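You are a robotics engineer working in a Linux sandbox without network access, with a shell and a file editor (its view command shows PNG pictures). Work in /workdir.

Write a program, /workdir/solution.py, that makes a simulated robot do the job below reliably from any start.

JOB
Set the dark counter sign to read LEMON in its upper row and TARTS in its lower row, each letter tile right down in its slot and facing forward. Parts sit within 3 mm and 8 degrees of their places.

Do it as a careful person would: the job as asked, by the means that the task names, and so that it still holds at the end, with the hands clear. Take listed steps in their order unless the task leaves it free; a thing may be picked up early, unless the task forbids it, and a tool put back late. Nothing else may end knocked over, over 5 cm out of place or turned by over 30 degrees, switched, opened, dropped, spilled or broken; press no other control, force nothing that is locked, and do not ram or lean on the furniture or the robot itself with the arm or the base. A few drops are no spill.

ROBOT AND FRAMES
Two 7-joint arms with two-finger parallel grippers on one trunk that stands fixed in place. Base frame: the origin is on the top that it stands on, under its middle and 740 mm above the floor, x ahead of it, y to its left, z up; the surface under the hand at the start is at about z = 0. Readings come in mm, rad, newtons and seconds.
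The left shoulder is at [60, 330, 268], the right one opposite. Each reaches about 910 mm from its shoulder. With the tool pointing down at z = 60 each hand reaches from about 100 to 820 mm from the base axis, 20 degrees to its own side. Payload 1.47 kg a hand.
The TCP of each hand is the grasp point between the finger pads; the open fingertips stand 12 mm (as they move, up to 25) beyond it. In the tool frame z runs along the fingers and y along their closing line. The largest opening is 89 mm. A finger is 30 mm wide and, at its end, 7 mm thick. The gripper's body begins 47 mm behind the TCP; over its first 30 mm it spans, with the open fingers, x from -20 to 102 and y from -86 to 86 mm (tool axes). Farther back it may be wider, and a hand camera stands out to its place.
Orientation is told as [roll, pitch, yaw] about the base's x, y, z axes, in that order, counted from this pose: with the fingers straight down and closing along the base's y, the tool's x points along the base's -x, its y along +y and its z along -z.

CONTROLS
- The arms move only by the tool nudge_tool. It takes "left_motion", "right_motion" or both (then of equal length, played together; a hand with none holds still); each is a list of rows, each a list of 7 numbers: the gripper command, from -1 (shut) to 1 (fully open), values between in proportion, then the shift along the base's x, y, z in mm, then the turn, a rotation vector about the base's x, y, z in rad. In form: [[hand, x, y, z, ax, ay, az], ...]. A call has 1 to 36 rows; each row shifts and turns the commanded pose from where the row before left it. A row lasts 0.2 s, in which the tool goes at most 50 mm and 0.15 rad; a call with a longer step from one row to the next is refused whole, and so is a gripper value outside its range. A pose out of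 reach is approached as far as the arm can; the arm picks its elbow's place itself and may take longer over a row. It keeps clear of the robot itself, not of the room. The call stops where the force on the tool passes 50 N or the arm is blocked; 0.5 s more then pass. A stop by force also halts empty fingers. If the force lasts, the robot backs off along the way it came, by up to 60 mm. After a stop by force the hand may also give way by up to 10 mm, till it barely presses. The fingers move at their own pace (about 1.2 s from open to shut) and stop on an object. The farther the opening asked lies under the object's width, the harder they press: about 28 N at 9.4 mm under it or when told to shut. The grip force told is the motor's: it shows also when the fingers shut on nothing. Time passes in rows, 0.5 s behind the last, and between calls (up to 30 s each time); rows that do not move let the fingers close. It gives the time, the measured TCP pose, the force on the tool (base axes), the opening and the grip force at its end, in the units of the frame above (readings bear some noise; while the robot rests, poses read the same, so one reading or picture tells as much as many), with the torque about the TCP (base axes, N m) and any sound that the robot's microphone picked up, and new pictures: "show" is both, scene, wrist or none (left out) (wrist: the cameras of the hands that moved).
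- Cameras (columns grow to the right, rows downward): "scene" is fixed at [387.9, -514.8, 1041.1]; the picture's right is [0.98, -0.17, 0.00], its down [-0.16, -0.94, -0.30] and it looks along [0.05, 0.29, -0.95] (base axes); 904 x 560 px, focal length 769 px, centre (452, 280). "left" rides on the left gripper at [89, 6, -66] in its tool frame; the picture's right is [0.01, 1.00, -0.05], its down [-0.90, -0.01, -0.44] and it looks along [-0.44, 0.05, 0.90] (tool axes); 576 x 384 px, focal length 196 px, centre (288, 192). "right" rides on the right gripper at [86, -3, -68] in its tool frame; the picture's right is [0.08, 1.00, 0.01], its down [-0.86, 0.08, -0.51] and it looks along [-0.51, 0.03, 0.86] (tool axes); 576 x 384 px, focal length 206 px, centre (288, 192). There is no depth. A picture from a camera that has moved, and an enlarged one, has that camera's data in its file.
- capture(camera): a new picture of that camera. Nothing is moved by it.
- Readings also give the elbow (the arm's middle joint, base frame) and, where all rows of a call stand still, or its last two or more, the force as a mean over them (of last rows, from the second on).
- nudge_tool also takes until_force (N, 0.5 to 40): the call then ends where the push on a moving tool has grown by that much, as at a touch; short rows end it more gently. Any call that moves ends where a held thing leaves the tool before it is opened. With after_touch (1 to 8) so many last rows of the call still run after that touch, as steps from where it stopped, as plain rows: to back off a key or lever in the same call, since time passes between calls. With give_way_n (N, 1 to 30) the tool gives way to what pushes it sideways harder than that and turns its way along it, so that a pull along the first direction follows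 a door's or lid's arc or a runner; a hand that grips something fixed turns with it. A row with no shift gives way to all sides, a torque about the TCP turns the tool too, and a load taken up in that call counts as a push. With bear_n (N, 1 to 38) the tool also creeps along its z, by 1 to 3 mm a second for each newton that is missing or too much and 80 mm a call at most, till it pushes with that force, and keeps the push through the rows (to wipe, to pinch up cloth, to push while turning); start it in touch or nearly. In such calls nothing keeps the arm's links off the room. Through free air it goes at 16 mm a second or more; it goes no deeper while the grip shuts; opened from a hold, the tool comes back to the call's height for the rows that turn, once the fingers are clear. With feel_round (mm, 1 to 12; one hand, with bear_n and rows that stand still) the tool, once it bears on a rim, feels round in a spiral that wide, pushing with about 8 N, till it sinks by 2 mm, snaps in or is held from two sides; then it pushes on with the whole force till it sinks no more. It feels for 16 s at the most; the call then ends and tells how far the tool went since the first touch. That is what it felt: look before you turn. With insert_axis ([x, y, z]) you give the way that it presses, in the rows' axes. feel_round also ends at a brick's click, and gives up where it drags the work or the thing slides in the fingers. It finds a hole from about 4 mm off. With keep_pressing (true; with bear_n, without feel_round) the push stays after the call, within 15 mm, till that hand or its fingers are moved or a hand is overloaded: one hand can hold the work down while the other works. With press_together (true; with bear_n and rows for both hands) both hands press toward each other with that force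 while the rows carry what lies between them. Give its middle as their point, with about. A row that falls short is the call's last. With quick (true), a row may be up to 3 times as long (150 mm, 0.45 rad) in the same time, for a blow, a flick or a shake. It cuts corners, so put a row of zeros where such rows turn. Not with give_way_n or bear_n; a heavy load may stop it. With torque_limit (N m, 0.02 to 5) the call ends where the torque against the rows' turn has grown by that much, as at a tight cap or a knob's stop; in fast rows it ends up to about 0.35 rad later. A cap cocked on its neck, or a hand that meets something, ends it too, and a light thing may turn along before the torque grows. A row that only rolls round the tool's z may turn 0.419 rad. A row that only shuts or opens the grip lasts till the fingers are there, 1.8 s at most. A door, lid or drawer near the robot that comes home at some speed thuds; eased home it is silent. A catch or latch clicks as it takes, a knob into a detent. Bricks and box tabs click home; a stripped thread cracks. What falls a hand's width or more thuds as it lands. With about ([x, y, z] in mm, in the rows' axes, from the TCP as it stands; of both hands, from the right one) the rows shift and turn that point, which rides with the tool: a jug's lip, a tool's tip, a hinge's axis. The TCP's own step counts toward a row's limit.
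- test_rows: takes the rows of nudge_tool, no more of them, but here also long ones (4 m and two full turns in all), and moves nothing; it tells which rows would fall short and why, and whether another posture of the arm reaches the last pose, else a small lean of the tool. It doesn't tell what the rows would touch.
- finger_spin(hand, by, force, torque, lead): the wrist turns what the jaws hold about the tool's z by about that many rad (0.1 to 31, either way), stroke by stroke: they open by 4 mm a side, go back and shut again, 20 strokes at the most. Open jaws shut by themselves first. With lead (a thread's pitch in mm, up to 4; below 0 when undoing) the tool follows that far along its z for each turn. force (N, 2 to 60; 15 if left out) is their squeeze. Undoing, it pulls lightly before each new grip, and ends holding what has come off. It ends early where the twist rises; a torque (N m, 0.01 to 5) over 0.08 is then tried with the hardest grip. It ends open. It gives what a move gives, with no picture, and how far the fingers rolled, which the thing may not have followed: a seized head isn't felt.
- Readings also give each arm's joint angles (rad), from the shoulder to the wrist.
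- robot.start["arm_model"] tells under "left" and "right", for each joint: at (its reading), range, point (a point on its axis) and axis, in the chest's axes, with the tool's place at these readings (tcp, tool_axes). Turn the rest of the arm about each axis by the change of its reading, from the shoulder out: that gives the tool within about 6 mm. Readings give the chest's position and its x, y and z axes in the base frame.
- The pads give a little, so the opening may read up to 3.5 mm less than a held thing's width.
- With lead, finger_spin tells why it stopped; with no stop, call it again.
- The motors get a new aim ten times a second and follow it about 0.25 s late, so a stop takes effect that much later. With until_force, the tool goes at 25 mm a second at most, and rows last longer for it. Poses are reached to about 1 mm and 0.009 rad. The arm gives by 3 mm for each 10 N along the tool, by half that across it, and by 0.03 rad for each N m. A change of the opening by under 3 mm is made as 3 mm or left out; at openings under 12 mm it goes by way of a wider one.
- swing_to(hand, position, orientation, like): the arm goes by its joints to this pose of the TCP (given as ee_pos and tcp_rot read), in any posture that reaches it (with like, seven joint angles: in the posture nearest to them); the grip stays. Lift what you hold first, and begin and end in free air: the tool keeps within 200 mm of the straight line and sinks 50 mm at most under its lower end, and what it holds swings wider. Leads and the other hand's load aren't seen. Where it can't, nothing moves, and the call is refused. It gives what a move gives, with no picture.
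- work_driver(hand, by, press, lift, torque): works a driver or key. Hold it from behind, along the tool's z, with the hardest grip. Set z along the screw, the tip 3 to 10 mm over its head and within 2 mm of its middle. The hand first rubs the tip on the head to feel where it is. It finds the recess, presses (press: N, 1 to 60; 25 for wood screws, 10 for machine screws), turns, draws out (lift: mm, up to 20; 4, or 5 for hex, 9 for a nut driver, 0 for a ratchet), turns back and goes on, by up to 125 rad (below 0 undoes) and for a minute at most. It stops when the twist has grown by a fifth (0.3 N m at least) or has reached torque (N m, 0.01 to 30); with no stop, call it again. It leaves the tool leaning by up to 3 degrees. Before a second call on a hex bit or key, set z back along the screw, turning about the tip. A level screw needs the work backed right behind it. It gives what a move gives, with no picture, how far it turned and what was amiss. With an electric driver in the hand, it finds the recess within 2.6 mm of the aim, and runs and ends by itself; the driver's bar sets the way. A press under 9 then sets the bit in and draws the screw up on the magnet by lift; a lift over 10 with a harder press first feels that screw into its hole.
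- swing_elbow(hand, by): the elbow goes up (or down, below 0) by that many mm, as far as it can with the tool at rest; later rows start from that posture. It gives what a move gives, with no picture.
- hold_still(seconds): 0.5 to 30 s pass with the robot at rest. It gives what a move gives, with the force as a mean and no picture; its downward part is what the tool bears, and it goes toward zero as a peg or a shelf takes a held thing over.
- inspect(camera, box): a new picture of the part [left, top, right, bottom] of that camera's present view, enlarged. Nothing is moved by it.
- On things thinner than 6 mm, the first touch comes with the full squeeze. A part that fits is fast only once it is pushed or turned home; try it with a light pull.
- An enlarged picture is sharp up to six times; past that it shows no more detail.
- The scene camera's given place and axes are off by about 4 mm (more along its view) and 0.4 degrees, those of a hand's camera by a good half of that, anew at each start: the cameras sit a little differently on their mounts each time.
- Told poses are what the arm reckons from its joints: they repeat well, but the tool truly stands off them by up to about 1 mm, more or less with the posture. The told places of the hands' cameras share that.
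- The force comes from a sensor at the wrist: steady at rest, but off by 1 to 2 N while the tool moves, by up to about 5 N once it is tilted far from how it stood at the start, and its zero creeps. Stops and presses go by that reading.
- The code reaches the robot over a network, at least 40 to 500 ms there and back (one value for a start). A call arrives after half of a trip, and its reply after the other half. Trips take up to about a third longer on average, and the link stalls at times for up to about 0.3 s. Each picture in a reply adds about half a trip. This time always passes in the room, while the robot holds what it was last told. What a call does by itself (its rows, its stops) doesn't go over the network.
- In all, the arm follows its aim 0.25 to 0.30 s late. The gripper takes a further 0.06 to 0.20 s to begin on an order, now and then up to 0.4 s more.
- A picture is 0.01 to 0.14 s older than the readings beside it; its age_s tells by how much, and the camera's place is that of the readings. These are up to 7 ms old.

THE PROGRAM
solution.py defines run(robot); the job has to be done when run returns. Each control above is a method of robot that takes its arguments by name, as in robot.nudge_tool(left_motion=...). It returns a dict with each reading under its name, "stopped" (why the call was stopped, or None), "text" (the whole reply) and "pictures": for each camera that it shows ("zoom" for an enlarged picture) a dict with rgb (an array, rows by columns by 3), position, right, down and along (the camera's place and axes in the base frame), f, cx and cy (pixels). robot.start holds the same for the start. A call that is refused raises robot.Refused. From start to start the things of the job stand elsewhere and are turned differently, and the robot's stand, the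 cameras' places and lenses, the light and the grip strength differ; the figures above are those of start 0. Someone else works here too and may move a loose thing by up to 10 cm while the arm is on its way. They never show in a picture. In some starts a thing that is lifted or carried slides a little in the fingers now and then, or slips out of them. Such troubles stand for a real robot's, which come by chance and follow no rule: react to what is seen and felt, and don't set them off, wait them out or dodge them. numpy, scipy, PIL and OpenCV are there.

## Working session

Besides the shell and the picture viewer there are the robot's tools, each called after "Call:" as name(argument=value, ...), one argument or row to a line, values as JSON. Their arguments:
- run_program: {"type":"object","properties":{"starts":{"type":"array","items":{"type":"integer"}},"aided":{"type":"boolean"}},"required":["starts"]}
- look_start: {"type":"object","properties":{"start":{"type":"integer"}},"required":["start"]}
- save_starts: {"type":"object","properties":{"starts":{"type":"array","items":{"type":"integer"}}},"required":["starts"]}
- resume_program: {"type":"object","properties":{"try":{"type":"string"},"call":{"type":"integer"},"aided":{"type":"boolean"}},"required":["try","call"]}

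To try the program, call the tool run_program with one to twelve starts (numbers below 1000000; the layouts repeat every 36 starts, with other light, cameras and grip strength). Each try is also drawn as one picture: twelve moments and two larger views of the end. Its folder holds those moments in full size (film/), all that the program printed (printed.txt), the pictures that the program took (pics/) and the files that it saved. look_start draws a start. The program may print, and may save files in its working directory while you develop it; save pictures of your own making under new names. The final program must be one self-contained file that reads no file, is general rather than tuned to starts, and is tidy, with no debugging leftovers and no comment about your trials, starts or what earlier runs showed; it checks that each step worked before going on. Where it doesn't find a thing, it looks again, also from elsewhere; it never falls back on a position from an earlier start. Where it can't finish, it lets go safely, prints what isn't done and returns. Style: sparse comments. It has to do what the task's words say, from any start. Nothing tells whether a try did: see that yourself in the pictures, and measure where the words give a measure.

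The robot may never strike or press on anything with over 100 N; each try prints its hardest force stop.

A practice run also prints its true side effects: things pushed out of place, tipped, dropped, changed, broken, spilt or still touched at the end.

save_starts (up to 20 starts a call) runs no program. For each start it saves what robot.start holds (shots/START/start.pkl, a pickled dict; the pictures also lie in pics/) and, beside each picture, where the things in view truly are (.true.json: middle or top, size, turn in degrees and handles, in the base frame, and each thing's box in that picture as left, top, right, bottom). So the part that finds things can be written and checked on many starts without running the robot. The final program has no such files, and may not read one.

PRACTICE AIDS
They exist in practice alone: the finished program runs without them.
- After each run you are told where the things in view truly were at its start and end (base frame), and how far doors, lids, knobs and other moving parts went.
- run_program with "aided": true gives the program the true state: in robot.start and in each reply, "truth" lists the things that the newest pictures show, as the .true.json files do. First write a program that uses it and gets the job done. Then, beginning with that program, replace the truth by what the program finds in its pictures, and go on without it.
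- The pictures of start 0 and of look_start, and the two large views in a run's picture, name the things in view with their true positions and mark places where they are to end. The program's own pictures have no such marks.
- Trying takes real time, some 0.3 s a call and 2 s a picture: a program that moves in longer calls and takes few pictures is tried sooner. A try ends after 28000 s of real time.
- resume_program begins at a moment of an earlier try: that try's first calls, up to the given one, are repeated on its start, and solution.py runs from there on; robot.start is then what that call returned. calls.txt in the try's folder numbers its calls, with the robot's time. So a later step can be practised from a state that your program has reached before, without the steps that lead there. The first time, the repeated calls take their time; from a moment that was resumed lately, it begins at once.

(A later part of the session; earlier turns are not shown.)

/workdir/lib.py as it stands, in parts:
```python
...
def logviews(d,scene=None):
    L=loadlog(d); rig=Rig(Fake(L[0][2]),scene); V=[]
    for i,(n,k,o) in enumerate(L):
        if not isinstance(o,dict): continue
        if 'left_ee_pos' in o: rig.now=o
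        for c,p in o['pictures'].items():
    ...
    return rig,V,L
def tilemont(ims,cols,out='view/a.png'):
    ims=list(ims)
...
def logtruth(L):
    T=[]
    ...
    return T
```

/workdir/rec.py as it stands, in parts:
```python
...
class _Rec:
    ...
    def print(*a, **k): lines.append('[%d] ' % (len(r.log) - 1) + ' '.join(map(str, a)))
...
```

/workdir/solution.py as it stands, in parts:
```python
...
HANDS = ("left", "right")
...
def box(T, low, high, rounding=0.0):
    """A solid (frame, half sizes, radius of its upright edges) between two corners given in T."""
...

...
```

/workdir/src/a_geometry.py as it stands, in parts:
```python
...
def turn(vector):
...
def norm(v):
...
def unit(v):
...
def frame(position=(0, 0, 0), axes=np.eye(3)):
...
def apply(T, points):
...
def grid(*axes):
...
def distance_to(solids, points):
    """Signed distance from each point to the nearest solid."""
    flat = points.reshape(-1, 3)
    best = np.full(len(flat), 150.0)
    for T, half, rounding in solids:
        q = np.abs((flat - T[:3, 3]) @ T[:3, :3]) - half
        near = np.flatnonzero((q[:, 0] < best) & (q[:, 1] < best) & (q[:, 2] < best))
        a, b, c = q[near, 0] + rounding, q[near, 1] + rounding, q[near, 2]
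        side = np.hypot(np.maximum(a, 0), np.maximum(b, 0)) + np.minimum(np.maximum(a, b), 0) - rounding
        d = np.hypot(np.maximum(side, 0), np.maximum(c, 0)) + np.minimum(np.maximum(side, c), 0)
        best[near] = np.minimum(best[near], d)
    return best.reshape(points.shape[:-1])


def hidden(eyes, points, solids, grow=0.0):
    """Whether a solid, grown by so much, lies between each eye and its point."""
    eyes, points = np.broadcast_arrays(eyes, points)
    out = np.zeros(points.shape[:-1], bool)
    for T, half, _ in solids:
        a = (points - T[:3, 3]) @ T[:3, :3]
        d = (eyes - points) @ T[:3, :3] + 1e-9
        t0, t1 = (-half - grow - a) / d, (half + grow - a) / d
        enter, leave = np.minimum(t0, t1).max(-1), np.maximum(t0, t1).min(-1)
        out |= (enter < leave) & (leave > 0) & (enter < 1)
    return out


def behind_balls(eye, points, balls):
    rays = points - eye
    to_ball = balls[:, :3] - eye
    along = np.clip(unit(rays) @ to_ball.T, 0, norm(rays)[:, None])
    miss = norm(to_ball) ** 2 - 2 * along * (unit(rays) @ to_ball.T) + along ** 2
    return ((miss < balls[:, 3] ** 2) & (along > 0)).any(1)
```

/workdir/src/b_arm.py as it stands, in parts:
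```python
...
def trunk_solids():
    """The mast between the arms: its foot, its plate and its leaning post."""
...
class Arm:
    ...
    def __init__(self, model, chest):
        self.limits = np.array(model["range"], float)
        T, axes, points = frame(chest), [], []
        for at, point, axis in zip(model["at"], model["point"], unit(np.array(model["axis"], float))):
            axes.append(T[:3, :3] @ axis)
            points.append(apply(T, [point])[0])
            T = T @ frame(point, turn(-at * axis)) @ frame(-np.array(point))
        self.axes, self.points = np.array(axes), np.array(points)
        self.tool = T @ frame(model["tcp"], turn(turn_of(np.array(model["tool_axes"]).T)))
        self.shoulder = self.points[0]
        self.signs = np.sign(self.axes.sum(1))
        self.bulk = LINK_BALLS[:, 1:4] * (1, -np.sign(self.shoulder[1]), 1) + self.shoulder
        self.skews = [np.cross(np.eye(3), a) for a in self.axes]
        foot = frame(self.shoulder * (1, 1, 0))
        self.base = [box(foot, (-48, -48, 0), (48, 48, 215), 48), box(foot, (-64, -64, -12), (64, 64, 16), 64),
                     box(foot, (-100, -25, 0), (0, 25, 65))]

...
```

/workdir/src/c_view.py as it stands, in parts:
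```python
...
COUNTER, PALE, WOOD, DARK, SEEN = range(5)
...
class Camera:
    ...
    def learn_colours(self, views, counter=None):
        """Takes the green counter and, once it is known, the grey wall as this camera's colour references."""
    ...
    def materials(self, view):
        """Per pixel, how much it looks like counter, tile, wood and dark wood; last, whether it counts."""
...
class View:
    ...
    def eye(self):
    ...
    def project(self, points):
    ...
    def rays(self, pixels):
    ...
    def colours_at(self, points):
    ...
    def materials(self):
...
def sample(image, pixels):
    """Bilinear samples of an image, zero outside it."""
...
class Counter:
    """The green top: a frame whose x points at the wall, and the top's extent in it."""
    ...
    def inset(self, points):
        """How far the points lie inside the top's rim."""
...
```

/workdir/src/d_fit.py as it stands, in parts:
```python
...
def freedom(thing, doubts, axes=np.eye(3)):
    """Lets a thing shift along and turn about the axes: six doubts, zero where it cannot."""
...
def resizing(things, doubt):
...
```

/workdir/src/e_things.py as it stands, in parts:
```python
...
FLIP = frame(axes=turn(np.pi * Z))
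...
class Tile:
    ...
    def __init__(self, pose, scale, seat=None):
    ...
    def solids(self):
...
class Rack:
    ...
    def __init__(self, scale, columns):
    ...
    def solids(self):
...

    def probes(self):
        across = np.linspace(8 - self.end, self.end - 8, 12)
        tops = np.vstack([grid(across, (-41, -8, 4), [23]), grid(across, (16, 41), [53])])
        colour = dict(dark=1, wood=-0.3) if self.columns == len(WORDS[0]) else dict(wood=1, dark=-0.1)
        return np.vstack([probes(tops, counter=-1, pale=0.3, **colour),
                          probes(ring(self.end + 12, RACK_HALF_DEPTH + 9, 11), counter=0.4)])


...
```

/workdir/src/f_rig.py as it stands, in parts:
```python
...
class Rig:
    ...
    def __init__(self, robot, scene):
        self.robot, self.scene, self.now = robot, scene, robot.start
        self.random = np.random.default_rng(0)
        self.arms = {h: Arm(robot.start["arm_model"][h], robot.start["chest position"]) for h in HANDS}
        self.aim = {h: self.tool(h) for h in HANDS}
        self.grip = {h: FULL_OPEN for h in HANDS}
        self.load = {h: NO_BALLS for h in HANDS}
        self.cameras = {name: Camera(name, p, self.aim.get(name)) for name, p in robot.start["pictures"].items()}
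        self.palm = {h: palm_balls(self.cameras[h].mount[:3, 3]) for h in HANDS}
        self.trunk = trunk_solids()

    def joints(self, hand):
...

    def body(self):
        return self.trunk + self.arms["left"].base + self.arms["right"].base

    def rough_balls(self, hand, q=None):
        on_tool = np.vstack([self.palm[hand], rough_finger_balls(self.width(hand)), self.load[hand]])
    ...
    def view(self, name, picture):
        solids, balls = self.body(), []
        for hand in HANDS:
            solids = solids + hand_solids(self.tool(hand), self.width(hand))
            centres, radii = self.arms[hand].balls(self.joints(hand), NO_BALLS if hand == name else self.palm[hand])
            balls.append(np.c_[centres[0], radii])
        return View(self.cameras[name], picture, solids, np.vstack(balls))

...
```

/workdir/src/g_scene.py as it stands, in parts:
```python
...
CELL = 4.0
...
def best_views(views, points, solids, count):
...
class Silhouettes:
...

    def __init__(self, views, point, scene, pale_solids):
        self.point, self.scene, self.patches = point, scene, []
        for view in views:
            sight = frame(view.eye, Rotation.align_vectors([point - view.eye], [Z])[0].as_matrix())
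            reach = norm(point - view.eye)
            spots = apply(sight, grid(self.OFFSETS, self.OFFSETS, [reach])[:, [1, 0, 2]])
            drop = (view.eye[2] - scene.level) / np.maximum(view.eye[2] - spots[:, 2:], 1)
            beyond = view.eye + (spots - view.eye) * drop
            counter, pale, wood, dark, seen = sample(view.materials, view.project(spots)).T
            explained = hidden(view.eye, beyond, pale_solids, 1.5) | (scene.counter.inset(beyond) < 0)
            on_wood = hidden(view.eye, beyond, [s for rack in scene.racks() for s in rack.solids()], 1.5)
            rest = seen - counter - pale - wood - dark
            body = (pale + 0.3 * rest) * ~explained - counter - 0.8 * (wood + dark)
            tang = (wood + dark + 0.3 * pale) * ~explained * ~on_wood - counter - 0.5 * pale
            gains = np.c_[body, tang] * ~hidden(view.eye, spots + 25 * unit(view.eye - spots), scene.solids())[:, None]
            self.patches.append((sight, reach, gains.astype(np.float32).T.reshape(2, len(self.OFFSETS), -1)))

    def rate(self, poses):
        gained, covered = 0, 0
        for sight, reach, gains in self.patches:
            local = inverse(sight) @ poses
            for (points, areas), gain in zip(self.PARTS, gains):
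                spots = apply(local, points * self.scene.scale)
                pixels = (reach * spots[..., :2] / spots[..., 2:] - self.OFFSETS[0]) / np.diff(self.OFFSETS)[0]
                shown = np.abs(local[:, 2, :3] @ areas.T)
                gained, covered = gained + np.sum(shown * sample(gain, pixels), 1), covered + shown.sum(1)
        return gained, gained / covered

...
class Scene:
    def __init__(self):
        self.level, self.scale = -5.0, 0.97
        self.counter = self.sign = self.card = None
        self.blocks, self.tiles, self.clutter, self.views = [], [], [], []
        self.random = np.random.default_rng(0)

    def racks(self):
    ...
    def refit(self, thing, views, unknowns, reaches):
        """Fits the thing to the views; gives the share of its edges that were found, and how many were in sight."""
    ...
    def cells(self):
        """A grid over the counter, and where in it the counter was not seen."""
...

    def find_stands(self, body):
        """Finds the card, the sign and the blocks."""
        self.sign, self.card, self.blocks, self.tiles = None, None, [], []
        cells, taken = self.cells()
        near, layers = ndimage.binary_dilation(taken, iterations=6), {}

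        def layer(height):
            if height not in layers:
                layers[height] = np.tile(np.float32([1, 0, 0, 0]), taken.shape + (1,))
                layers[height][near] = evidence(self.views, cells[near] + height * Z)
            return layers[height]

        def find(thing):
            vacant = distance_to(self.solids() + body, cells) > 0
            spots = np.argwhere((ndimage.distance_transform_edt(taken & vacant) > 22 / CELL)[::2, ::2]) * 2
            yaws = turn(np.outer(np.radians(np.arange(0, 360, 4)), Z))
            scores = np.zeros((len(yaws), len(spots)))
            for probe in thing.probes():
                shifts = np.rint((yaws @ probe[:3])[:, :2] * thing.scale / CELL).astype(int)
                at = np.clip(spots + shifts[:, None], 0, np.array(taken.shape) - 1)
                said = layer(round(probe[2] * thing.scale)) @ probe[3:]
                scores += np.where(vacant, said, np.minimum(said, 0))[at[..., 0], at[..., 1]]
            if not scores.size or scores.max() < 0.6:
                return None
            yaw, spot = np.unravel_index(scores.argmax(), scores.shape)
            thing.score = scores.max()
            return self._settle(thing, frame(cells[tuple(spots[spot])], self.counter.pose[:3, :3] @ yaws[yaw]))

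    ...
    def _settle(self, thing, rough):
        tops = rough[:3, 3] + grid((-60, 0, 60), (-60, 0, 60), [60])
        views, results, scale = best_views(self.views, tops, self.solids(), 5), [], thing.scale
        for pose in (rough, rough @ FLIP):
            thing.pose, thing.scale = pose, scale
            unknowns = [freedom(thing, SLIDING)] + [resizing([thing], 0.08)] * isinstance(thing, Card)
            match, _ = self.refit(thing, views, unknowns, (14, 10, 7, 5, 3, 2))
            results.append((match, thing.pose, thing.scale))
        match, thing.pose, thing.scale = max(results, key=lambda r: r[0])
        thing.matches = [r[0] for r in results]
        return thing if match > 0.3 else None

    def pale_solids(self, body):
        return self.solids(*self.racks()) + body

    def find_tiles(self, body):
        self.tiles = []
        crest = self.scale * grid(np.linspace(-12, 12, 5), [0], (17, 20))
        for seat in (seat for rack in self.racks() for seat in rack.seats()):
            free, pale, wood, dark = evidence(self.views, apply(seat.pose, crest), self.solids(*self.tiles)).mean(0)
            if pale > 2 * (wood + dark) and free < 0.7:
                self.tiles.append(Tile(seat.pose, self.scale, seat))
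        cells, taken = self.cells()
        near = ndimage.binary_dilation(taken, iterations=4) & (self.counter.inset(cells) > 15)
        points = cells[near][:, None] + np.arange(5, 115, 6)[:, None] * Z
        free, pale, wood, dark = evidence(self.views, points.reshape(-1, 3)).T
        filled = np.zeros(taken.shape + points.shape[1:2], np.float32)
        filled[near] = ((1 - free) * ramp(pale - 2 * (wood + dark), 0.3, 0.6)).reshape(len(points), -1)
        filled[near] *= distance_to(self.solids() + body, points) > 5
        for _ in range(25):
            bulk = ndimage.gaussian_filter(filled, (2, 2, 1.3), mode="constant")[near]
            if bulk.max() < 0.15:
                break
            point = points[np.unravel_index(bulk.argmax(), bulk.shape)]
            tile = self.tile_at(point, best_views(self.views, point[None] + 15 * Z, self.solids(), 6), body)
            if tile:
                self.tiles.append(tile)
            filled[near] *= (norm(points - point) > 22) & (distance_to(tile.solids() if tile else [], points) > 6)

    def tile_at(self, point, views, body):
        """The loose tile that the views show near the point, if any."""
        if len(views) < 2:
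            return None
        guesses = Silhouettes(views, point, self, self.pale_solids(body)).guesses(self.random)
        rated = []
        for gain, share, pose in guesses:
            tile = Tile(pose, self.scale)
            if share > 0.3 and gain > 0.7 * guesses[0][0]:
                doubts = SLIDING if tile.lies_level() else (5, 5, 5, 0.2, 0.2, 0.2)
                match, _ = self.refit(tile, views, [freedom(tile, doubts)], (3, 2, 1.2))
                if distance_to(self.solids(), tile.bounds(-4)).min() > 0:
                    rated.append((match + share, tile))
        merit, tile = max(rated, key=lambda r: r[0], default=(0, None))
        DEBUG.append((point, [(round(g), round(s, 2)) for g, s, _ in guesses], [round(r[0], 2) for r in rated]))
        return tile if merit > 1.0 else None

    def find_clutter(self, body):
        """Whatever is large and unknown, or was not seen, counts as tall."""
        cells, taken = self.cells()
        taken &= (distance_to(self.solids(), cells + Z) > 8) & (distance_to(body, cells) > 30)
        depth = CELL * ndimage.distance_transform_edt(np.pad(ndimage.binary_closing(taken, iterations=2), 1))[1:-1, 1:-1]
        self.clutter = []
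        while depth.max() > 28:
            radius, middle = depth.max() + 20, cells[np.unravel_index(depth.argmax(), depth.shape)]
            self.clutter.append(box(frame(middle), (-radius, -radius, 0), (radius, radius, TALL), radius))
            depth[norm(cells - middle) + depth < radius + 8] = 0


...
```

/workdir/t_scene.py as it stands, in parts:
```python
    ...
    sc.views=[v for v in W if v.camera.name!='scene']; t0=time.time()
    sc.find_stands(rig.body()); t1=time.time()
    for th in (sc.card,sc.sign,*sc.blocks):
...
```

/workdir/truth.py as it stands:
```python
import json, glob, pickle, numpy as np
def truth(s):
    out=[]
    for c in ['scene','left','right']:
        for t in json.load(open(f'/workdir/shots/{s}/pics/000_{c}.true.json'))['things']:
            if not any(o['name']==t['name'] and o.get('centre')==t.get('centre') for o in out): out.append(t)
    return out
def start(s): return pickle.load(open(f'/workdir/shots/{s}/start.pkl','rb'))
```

View /workdir/view/a.png

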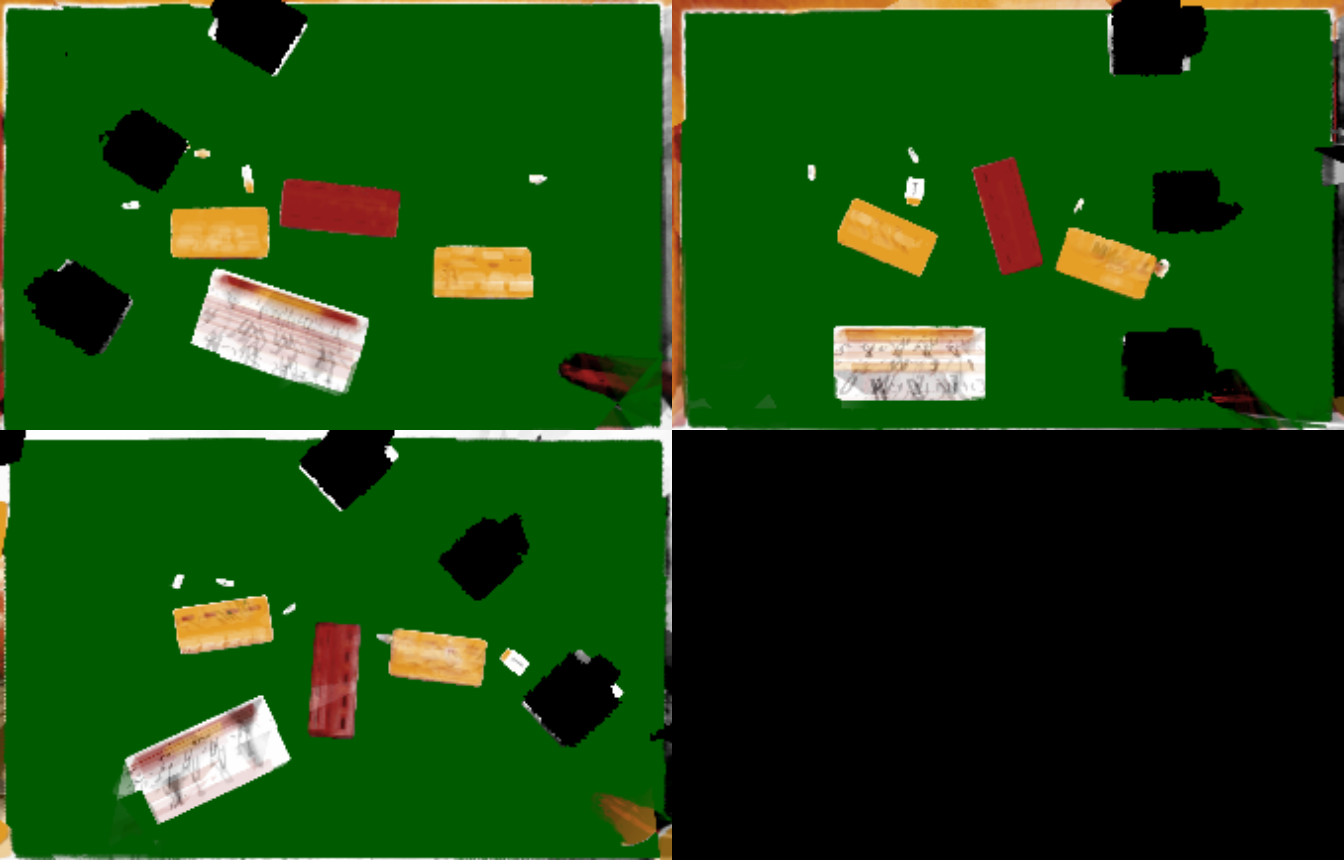

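```bash
cd /workdir && python - <<'E'
s=open('src/a_geometry.py').read()
a=s.index("    for T, half, _ in solids:\n        a = (points"); b=s.index("def behind_balls")
s=s[:a]+'''    for T, half, rounding in solids:
        axes = T[:3, :3]
        if rounding:
            axes = np.c_[axes, axes @ unit(X + Y), axes @ unit(X - Y)]
            half = np.r_[half, [(half[0] + half[1] - 2 * rounding) / np.sqrt(2) + rounding] * 2]
        enter, leave = 0, 1
        for axis, size in zip(axes.T, half + grow):
            offset, slope = points @ axis - T[:3, 3] @ axis, rays @ axis + 1e-9
            middle, span = -offset / slope, size / np.abs(slope)
            enter, leave = np.maximum(enter, middle - span), np.minimum(leave, middle + span)
        out |= enter < leave
    return out


'''+s[b:]
s=s.replace('''    eyes, points = np.broadcast_arrays(eyes, points)
    out = np.zeros(points.shape[:-1], bool)
''','''    rays = eyes - points
    out = np.zeros(rays.shape[:-1], bool)
''')
open('src/a_geometry.py','w').write(s)

s=open('src/g_scene.py').read()
a=s.index("    def __init__(self, views, point, scene, pale_solids):"); b=s.index("    def rate(self")
s=s[:a]+'''    def __init__(self, views, point, scene):
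        self.point, self.scene, self.patches = point, scene, []
        for view in views:
            sight = frame(view.eye, Rotation.align_vectors([point - view.eye], [Z])[0].as_matrix())
            reach = norm(point - view.eye)
            gains = scene.tile_gains(view, apply(sight, grid(self.OFFSETS, self.OFFSETS, [reach])[:, [1, 0, 2]]))
            self.patches.append((sight, reach, gains.reshape(2, len(self.OFFSETS), -1)))

'''+s[b:]
a=s.index("    def pale_solids(self"); b=s.index("    def find_tiles")
s=s[:a]+'''    def tile_gains(self, view, points):
        """What the view says for a further tile's body, and for its tang, on the sight lines through the points."""
        beyond = view.eye + (points - view.eye) * (view.eye[2] - self.level) / np.maximum(view.eye[2] - points[:, 2:], 1)
        counter, pale, wood, dark, seen = sample(view.materials, view.project(points)).T
        new = ~hidden(view.eye, beyond, self.solids(*self.racks()), 1.5) & (self.counter.inset(beyond) > 10)
        on_wood = hidden(view.eye, beyond, self.solids(self.card, *self.tiles), 1.5)
        body = (pale + 0.3 * (seen - counter - pale - wood - dark)) * new - counter - 0.8 * (wood + dark)
        tang = (wood + dark + 0.3 * pale) * new * ~on_wood - counter - 0.5 * pale
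        return np.float32([body, tang]) * ~hidden(view.eye, points + 25 * unit(view.eye - points), self.solids())

'''+s[b:]
s=s.replace("def find_stands(self, body)","def find_stands(self)").replace("def find_tiles(self, body)","def find_tiles(self)").replace("def find_clutter(self, body)","def find_clutter(self)")
s=s.replace("def tile_at(self, point, views, body)","def tile_at(self, point, views)").replace(", 6), body)",", 6))").replace("self, self.pale_solids(body))","self)")
s=s.replace("self.solids() + body, cells)","self.solids() + self.body, cells + 0.5 * Z)").replace("self.solids() + body","self.solids() + self.body")
s=s.replace("self.blocks, self.tiles, self.clutter, self.views = [], [], [], []","self.blocks, self.tiles, self.clutter, self.views, self.body = [], [], [], [], []")
s=s.replace("scores.max() < 0.6:","scores.max() < 0.85:")
s=s.replace('''        views, results, scale = best_views(self.views, tops, self.solids(), 5), [], thing.scale
        for pose in (rough, rough @ FLIP):
            thing.pose, thing.scale = pose, scale
            unknowns = [freedom(thing, SLIDING)] + [resizing([thing], 0.08)] * isinstance(thing, Card)
            match, _ = self.refit(thing, views, unknowns, (14, 10, 7, 5, 3, 2))
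''','''        views, results = best_views(self.views, tops, self.solids(), 5), []
        for thing.pose, thing.scale in thing.variants(rough):
            unknowns = [freedom(thing, SLIDING)]
            if isinstance(thing, Card) or not self.measured:
                unknowns.append(resizing([thing], 0.05))
            match, _ = self.refit(thing, views, unknowns, (14, 10, 7, 5, 3, 2))
''')
s=s.replace("self.level, self.scale = -5.0, 0.97","self.level, self.scale, self.measured = -5.0, 0.97, False")
s=s.replace('''        for _ in range(25):
            bulk = ndimage.gaussian_filter(filled, (2, 2, 1.3), mode="constant")[near]
            if bulk.max() < 0.15:''','''        likely = filled[near] > 0.2
        worth = np.array([view.worth(points[likely], self.solids()) for view in self.views])
        gains = np.array([self.tile_gains(view, points[likely])[0] for view in self.views])
        likely[likely] = np.sum(worth * gains, 0) > 0.3 * worth.sum(0) + 0.02
        filled[near] *= likely
        for _ in range(25):
            bulk = ndimage.gaussian_filter(filled, (2, 2, 1.3), mode="constant")[near]
            if bulk.max() < 0.08:''')
s=s.replace('''        cells, taken = self.cells()
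        taken &= (distance_to(self.solids(), cells + Z) > 8) & (distance_to(body, cells) > 30)
        depth = CELL * ndimage.distance_transform_edt(np.pad(ndimage.binary_closing(taken, iterations=2), 1))[1:-1, 1:-1]
        self.clutter = []
        while depth.max() > 28:
            radius, middle = depth.max() + 20, cells[np.unravel_index(depth.argmax(), depth.shape)]
''','''        cells = self.cells()[0][::2, ::2]
        points, known = cells.reshape(-1, 3) + 15 * Z, self.solids() + self.body
        total = sum(sample(v.materials, v.project(points)) * v.worth(points, known)[:, None] for v in self.views)
        strange = np.where(total[:, SEEN] > 0.005, total[:, COUNTER] < np.minimum(0.5 * total[:, SEEN], 1.0),
                           distance_to(known, points) > 70)
        strange = (strange & (self.counter.inset(points) > 10)).reshape(cells.shape[:2])
        depth = 2 * CELL * ndimage.distance_transform_edt(strange)
        self.clutter = []
        while depth.max() > 28:
            radius, middle = depth.max() + 30, cells[np.unravel_index(depth.argmax(), depth.shape)]
''').replace("depth[norm(cells - middle) + depth < radius + 8] = 0","depth[norm(cells - middle) + depth < radius] = 0")
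s=s.replace("[round(r[0], 2) for r in rated]","np.round([r[0] for r in rated], 2)")
open('src/g_scene.py','w').write(s)

s=open('src/e_things.py').read()
s=s.replace('''    def probes(self):
        across = np.linspace(8''','''    def variants(self, rough):
        return [(rough, self.scale), (rough @ FLIP, self.scale)]

    def probes(self):
        across = np.linspace(8''')
s=s.replace('''    def probes(self):
        across = np.linspace(-112''','''    def variants(self, rough):
        return [(rough @ frame(x * X), scale) for x, scale in grid((-10, 10), (0.93, 1.0, 1.07))]

    def probes(self):
        across = np.linspace(-112''')
open('src/e_things.py','w').write(s)
s=open('src/f_rig.py').read()
s=s.replace('''        self.trunk = trunk_solids()
''','''        self.body = scene.body = trunk_solids() + self.arms["left"].base + self.arms["right"].base
''').replace('''    def body(self):
        return self.trunk + self.arms["left"].base + self.arms["right"].base

''','').replace("self.body()","self.body")
open('src/f_rig.py','w').write(s)
E
sed -i 's/rig.body()//g' t_scene.py; python t_scene.py
```

```text
sign card [0.03 0.53] 0.3 1.085 325.0 1.23 [0.39 0.52 0.79 0.39 0.51 0.8 ]
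counter sign [-0.61 -2.75] 0.6 0.947 233.0 1.32 [0.87 0.46]
letter block [ 0.28 -0.99] -0.3 0.97 189.0 1.26 [0.66 0.43]
letter block [ 0.18 -1.46] 0.3 0.99 189.0 1.19 [0.66 0.38]
   [ -1.64 273.66  12.  ] [3464.      0.35 3122.      0.38 2748.      0.34] [0.86 0.93 0.75]
   [691.17 374.98  30.  ] [6958.      0.73 5207.      0.54 3154.      0.33] [1.56 1.01]
   [  -4.38 -276.71   12.  ] [3725.      0.3  3357.      0.34 2660.      0.28] [1.02]
   [193.    70.12  18.  ] [5807.      0.71 4026.      0.49 3239.      0.26] [1.57]
   [  30.94 -107.81   36.  ] [5473.      0.7  5166.      0.66 5101.      0.68] [1.61 1.21 1.49 0.91]
   [  14.67 -269.42   48.  ] [11.  0. 10.  0. 10.  0.] []
   [97.23 56.99 48.  ] [4572.      0.47 4115.      0.49 2231.      0.23] [1.38 1.42]
   [ 125.38 -279.97    6.  ] [2890.      0.27 2496.      0.29 1949.      0.26] []
   [130.66 371.32   6.  ] [735.     0.13 649.     0.13 438.     0.08] []
   [118.33 278.41  48.  ] [1267.      0.33  968.      0.32  716.      0.38] [0.9  0.78]
   [136.33 332.33  12.  ] [745.     0.26 717.     0.18 564.     0.27] [0.7]
   [133.47 306.88  30.  ] [1591.      0.41 1157.      0.35  978.      0.43] [0.88 0.7 ]
   [  21.44 -265.15   18.  ] [18.  0. 17.  0.  1.  0.] []
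   [135.61 303.5    0.  ] [1975.      0.48 1706.      0.49 1332.      0.59] [1.11 1.15]
16 ['r 1.0', 'p 0.9', 'a 1.2', 'u 1.4', 'o 0.3', 'c 0.5', 'n 0.8', 'h 1.1', 'm 0.7', 'e 1.3', 'l* 0.6', 't* 180.3', 's* 0.9', 't* 0.6', 't* 2.2', 't* 233.9'] [([1022.0, 120.0], 73), ([984.0, 106.0], 70), ([565.0, -159.0], 62)] time 4.5 9.8
sign card [-0.95  1.  ] 0.5 1.021 303.0 1.29 [0.51 0.48 0.67 0.47 0.67 0.67]
counter sign [ 0.55 -0.28] 0.2 0.937 226.0 1.33 [0.7  0.46]
letter block [ 1.36 -3.66] 0.5 0.933 183.0 1.29 [0.59 0.46]
letter block [ 1.04 -0.08] 0.9 0.937 183.0 1.21 [0.59 0.5 ]
   [539.23 -48.52  16.  ] [9844.      0.79 6097.      0.69 4426.      0.5 ] [1.7]
   [ -11.25 -276.73   16.  ] [1691.      0.41 1533.      0.45 1384.      0.57] [1.09 1.14 1.01 0.87]
   [ 124.79 -278.66   22.  ] [2812.      0.34 2393.      0.34 1962.      0.4 ] [0.88 0.86]
   [ 544.25 -116.8    40.  ] [5745.      0.67 4882.      0.66 4432.      0.52] [1.59 1.58 1.01]
   [753.45 -93.91  28.  ] [7578.      0.74 4958.      0.48 2203.      0.22] [1.65]
   [ 128.77 -370.92   16.  ] [1593.      0.2  1467.      0.22 1286.      0.21] []
   [212.93  -2.24  40.  ] [6095.      0.68 5255.      0.68 4563.      0.51] [1.63 1.63 0.95]
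   [ 50.5  128.97  46.  ] [3016.      0.29 2668.      0.33 1638.      0.17] [1.15]
   [ 116.97 -274.32   52.  ] [1885.      0.45 1300.      0.42 1210.      0.48] [1.06]
   [ 105.34 -265.8    88.  ] [104.     0.07  32.     0.02  32.     0.02] []
   [ 133.82 -347.12   34.  ] [688.     0.19 535.     0.19 531.     0.24] []
   [  -7.08 -272.9    40.  ] [474.     0.08 379.     0.09 337.     0.07] []
   [-211.45  456.7    40.  ] [ -82.     -0.02 -316.     -0.06 -430.     -0.08] []
   [ 127.39 -310.81   34.  ] [319.     0.07 282.     0.08 232.     0.09] []
   [ 134.16 -339.13   10.  ] [1046.      0.13  816.      0.21  791.      0.16] []
   [-167.84  446.79   64.  ] [543.     0.1  152.     0.04 135.     0.03] []
   [-68.29 434.44  76.  ] [644.     0.12 541.     0.1  427.     0.09] []
   [ 111.92 -390.21    4.  ] [1074.      0.15  999.      0.17  438.      0.05] []
   [-319.15 -359.37   10.  ] [ 36.     0.02 -43.    -0.01 -72.    -0.02] []
   [-235.43  457.75   22.  ] [ -74.     -0.02 -521.     -0.1  -563.     -0.08] []
19 ['a 1.8', 'p 1.9', 'o 2.1', 'u 1.3', 'r 2.0', 'c 2.5', 'm 2.3', 'h 2.0', 'e 2.1', 'u 437.6', 't 344.9', 't 360.0', 't* 1.2', 'n* 358.1', 's* 2.0', 't* 1.1', 'n* 1.0', 'l* 1.6', 'n* 306.3'] [([-90.0, 395.0], 64), ([-294.0, -68.0], 62)] time 4.4 11.4
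sign card [2.58 0.3 ] -0.2 1.042 305.0 1.12 [0.52 0.57 0.7  0.53 0.51 0.62]
counter sign [-1.8   0.22] -0.1 0.959 230.0 1.2 [0.54 0.41]
letter block [ 1.16 -0.86] 1.9 0.96 187.0 1.2 [0.42 0.32]
letter block [-1.02 -1.28] 0.6 0.959 187.0 1.06 [0.58 0.48]
   [ 470.53 -385.75   27.  ] [5551.      0.69 4785.      0.59 4757.      0.67] [1.63 1.16 1.64]
   [  -5.31 -278.6     9.  ] [2828.      0.46 2461.      0.48 2107.      0.46] [1.05 1.08 0.93]
   [ 90.52 196.89   9.  ] [10679.       0.85  5855.       0.71  4337.       0.52] [1.7]
   [247.18 -21.87  33.  ] [5875.      0.61 4481.      0.55 3841.      0.4 ] [1.53]
   [ 403.35 -317.05   27.  ] [5004.      0.64 4273.      0.64 4030.      0.51] [1.59 1.6  0.96]
   [ -5.28 276.03   9.  ] [1635.      0.27 1447.      0.29 1095.      0.26] []
   [ 127.65 -277.37    9.  ] [1526.      0.37 1321.      0.38 1207.      0.41] [1.11 1.15 0.92 0.77]
   [ 348.66 -194.22   33.  ] [5085.      0.64 4380.      0.64 3744.      0.47] [1.52 1.55 1.  ]
   [ 127.85 -376.41    3.  ] [2582.      0.22 2339.      0.25 1762.      0.18] []
   [   2.91 -269.86   63.  ] [16.    0.   15.    0.01  1.    0.  ] []
   [ 14.77 268.15  39.  ] [837.     0.21 603.     0.18 527.     0.19] []
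   [121.86 282.74   9.  ] [1765.      0.28 1579.      0.3  1080.      0.26] []
   [ 464.53 -374.61   63.  ] [-582.     -0.16 -743.     -0.12 -747.     -0.12] []
   [  11.13 -261.12   93.  ] [8. 0. 8. 0. 4. 0.] []
   [ -11.14 -273.12   39.  ] [36.    0.01 30.    0.01  0.    0.  ] []
   [ 132.64 -347.96   15.  ] [813.     0.14 812.     0.29 743.     0.2 ] []
16 ['m 0.9', 'p 0.9', 'e 1.6', 'u 1.6', 'a 1.5', 'c 1.5', 'o 1.5', 'h 1.6', 'r 0.9', 't* 0.8', 'n* 362.0', 'l* 1.1', 'n* 0.4', 't* 1.0', 's* 254.1', 's* 1.1'] [([130.0, 583.0], 78), ([154.0, 527.0], 59)] time 4.1 10.9
```

```bash
cd /workdir && python - <<'E'
s=open('src/b_arm.py').read()
s=s.replace("box(foot, (-100, -25, 0), (0, 25, 65))]","box(foot, (-74, -74, -12), (74, 74, 2)), box(foot, (-100, -25, 0), (0, 25, 65))]")
open('src/b_arm.py','w').write(s)
s=open('src/g_scene.py').read()
s=s.replace("vacant = distance_to(self.solids() + self.body, cells + 0.5 * Z) > 0","vacant = (distance_to(self.solids() + self.body, cells + 0.5 * Z) > 0) & (self.counter.inset(cells) > 20)")
open('src/g_scene.py','w').write(s)
E
cat >> lib.py <<'E'
def matim(v):
    return (v.materials[...,:4]@np.array([(0,90,0),(255,255,255),(230,160,40),(150,30,30)])+(1-v.materials[...,4:])*(v.rgb*.5+(0,0,120))).clip(0,255).astype('u1')
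E
cat > t_mat.py <<'E'
exec(open('lib.py').read())
ims=[]
for s in (21,25,9):
    sc=Scene(); rig,V,L=logviews(f'runs/006_start{s}',sc); W=[v for v in V if not v.zoom]; Zm=[v for v in V if v.zoom]
    for c in rig.cameras.values(): c.learn_colours([v for v in W if v.camera is c])
    sc.counter=Counter(W)
    for c in rig.cameras.values(): c.learn_colours([v for v in W if v.camera is c],sc.counter); print(c.green,c.grey)
    b=max(W[1:],key=lambda v:v.worth(np.array([(130,-260,0.),(60,-230,0),(-20,-260,0)])).sum())
    ims+=[matim(b),matim(Zm[15]),matim(Zm[-2 if s!=21 else 22])]
tilemont(ims,3)
E
python t_mat.py
```

```text
[0.09 0.19 5.03] [-0.01  0.11]
[0.15 0.11 4.95] [0.06 0.03]
[0.04 0.18 5.  ] [-0.07  0.09]
[0.15 0.17 5.14] [0.05 0.09]
[0.08 0.11 5.16] [-0.02  0.04]
[0.08 0.15 5.29] [-0.01  0.08]
[0.13 0.12 5.01] [-0.01  0.09]
[0.12 0.12 5.11] [-0.03  0.07]
[0.12 0.13 4.85] [-0.05  0.08]
```

View /workdir/view/a.png

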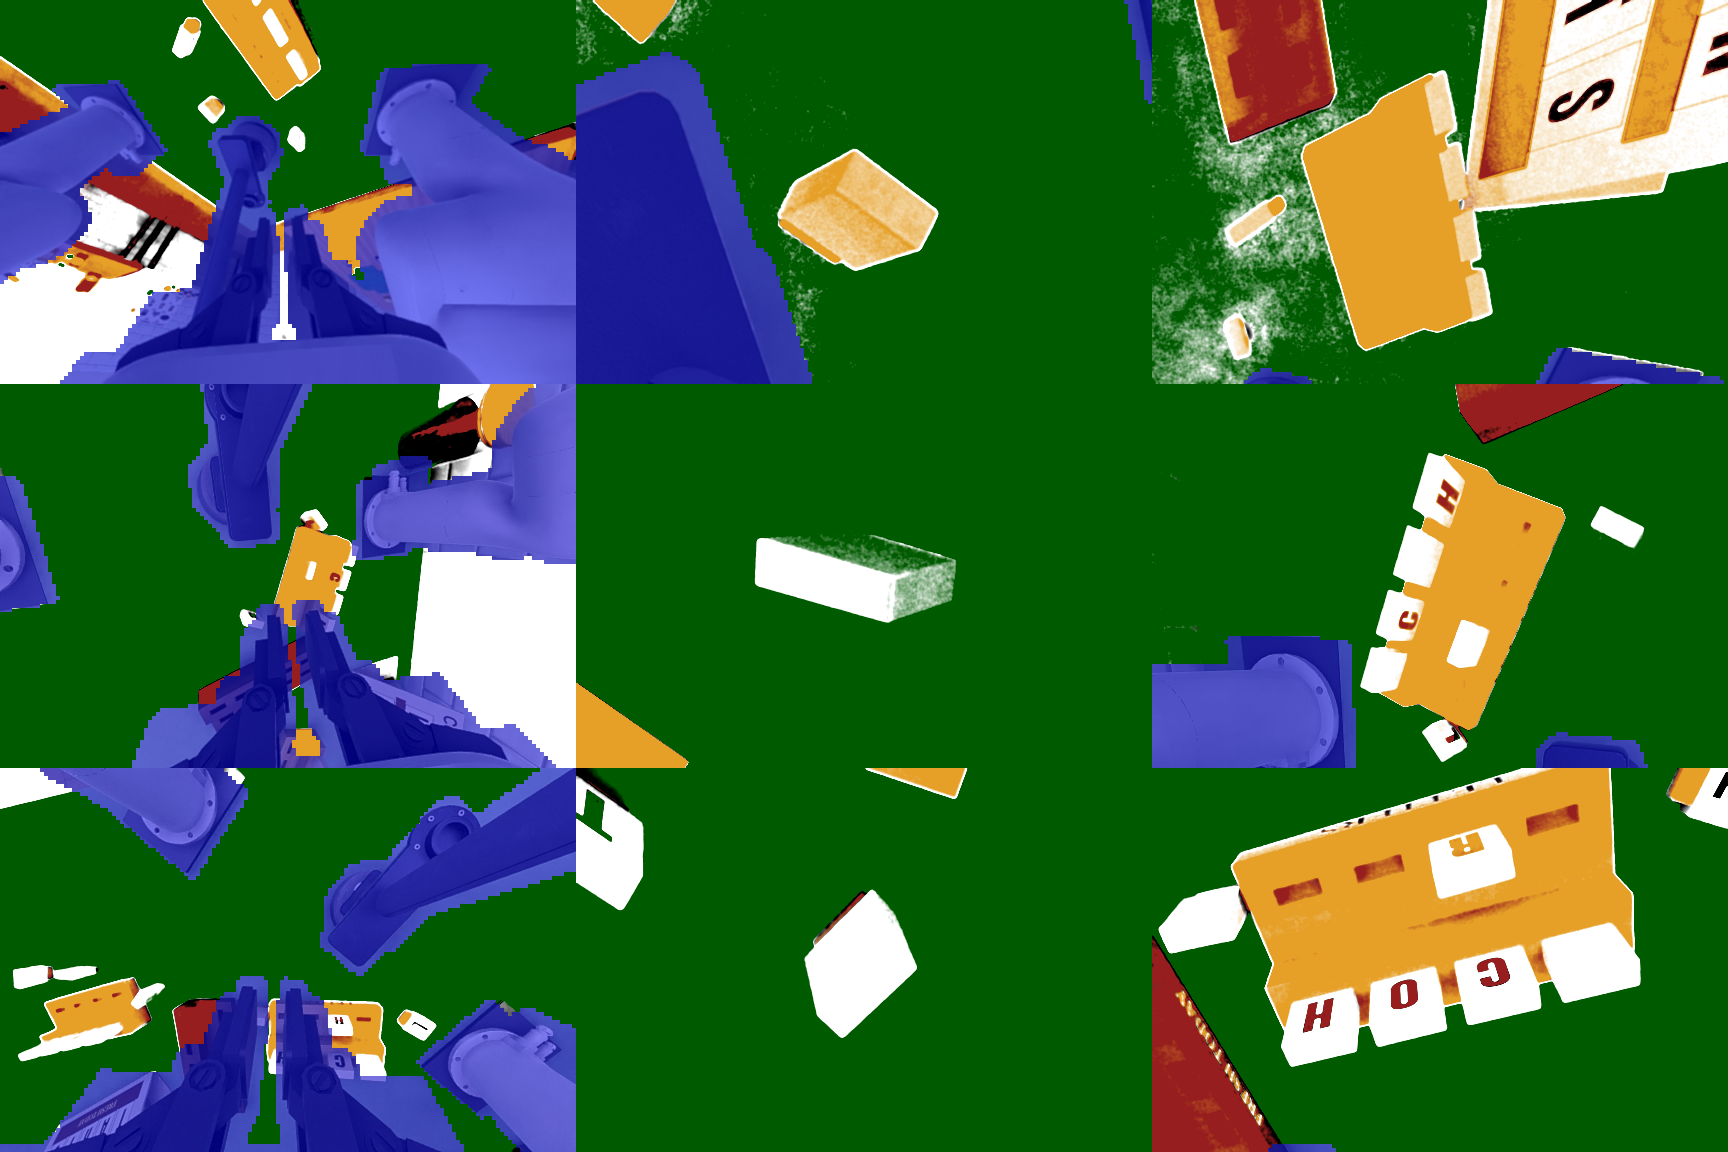

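```bash
cd /workdir && cat > t_col.py <<'E'
exec(open('lib.py').read())
for s in (21,25,9):
    sc=Scene(); rig,V,L=logviews(f'runs/006_start{s}',sc); W=[v for v in V if not v.zoom]; T=logtruth(L)
    for c in rig.cameras.values(): c.learn_colours([v for v in W if v.camera is c])
    sc.counter=Counter(W)
    sol=lambda t:(frame(t['centre'],turn(Z*np.radians(t['yaw']))),np.array(t['size'])/2,0)
    S=[sol(t) for t in T]
    g=grid(np.arange(-100,1000,10),np.arange(-800,800,10),[-5]); g=g[(sc.counter.inset(g)>50)]
    tiles=[t for t in T if 'tile' in t['name'] and t['tilt']<5]
    top=np.vstack([apply(sol(t)[0],grid((-8,0,8),[0],[26])) for t in tiles])
    for h in HANDS:
        R=[]
        for v in V:
            if v.camera.name!=h: continue
            c=v.colours_at(g[~hidden(v.eye,g,S,15)]); t=v.colours_at(top[v.worth(top,[x for x,t in zip(S,T) if 'card' in t['name']])>.5])
            if len(c)>20: R.append(np.r_[np.median(c,0),np.median(t,0)-np.median(c,0) if len(t) else [0,0,0],np.percentile(c[:,0],[3,97])-np.median(c[:,0])])
        if s==21 or h=='left': print(s,h);print((np.array(R)[:,[0,1,2,3,4,5,6]].T*100).round().astype(int))
E
python t_col.py
```

```text
21 left
[[  4   4   3   3   3   4   6   7   7   6   7   6   7   6   8   6   7]
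 [ 18  18  17  17  17  18  20  21  21  20  20  20  20  21  22  19  22]
 [499 492 503 506 495 506 525 514 509 513 519 524 513 494 515 526 504]
 [-16 -15 -13 -15 -15 -16   0   0   0   0 -12   0   0 -15 -10  -6 -15]
 [ -8  -7  -8  -8  -6  -6   0   0   0   0  -7   0   0  -7 -11 -11  -9]
 [ 39  42  44  36  34  33   0   0   0   0  32   0   0  47  39  31  46]
 [ -2  -2  -2  -2  -2  -2  -2  -2  -2  -2  -1  -1  -1  -2  -1  -1  -2]]
21 right
[[ 15  16  14  15  14  15  15  15  15  15  15  15  12  12  12  11  11  11  11  10  12  12  11  11  11  11  11]
 [ 11  12  10  11  11  11  11  11  11  11  12  11  14  15  15  14  14  14  14  13  15  15  13  13  14  13  13]
 [501 496 499 498 497 489 497 498 498 498 491 497 509 496 497 511 521 509 510 511 497 485 517 511 499 504 511]
 [-14 -15 -13 -14 -15 -13 -13 -14 -15 -13 -14 -14   0   0   0 -12 -11 -14 -14 -13 -16 -15 -13   0 -15 -13 -13]
 [ -9  -8  -9  -8  -6  -7  -8  -8  -6  -9  -9  -7   0   0   0 -10 -12  -9  -7  -8  -6  -6  -8   0  -6  -9  -9]
 [ 41  48  45  43  40  50  48  48  44  46  47  45   0   0   0  37  36  39  39  39  43  48  36   0  47  45  42]
 [ -2  -2  -1  -2  -1  -2  -2  -2  -2  -2  -2  -3  -2  -2  -2  -2  -1  -1  -1  -2  -1  -1  -2  -2  -2  -1  -2]]
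25 left
[[  8   8   8   9   8   8   8   8   9  10  10  10  11  10  10  10  10   9  10]
 [ 15  15  15  15  15  15  15  15  16  11  11  11  13  11  11  11  12  11  12]
 [531 522 532 531 528 539 531 537 524 548 551 542 532 533 536 530 523 538 529]
 [-12 -14  -9  -9 -15  -8 -12  -8 -11   0 -10 -10   0   0   0   0 -15  -9 -10]
 [ -6  -6  -7  -7  -3 -11  -3  -8  -2   0 -11  -6   0   0   0   0  -4 -11  -8]
 [ 21  26  23  27  17  18  22  20  10   0   6  15   0   0   0   0  29  20  28]
 [ -2  -2  -2  -2  -1  -2  -2  -1  -2  -2  -1  -1  -2  -1  -1  -1  -2  -2  -2]]
9 left
[[ 12  13  12  11  11  12  12  11  11  12  14  13  15  15  14  14  14  15  12  14  13]
 [ 13  13  13  13  13  13  13  13  13  13  13  13  14  14  13  13  13  13  13  13  13]
 [489 483 485 493 489 485 492 489 489 483 492 487 483 480 497 504 497 490 488 494 499]
 [-19 -18 -18 -18 -18 -19 -18 -17 -17 -17 -15 -14 -17 -16 -15 -15 -15   0   0 -16 -14]
 [  7  -3   0   6   4   0  -2  -1  -4  -3  -2   0  -1  -2   0  -1  -1   0   0   5  -3]
 [ -6  43  21 -13  -3  28  33  30  41  38  38  28  35  44  27  28  26   0   0  -8  31]
 [ -2  -2  -2  -2  -2  -2  -2  -2  -2  -2  -2  -2  -2  -2  -1  -1  -1  -1  -1  -2  -2]]
```

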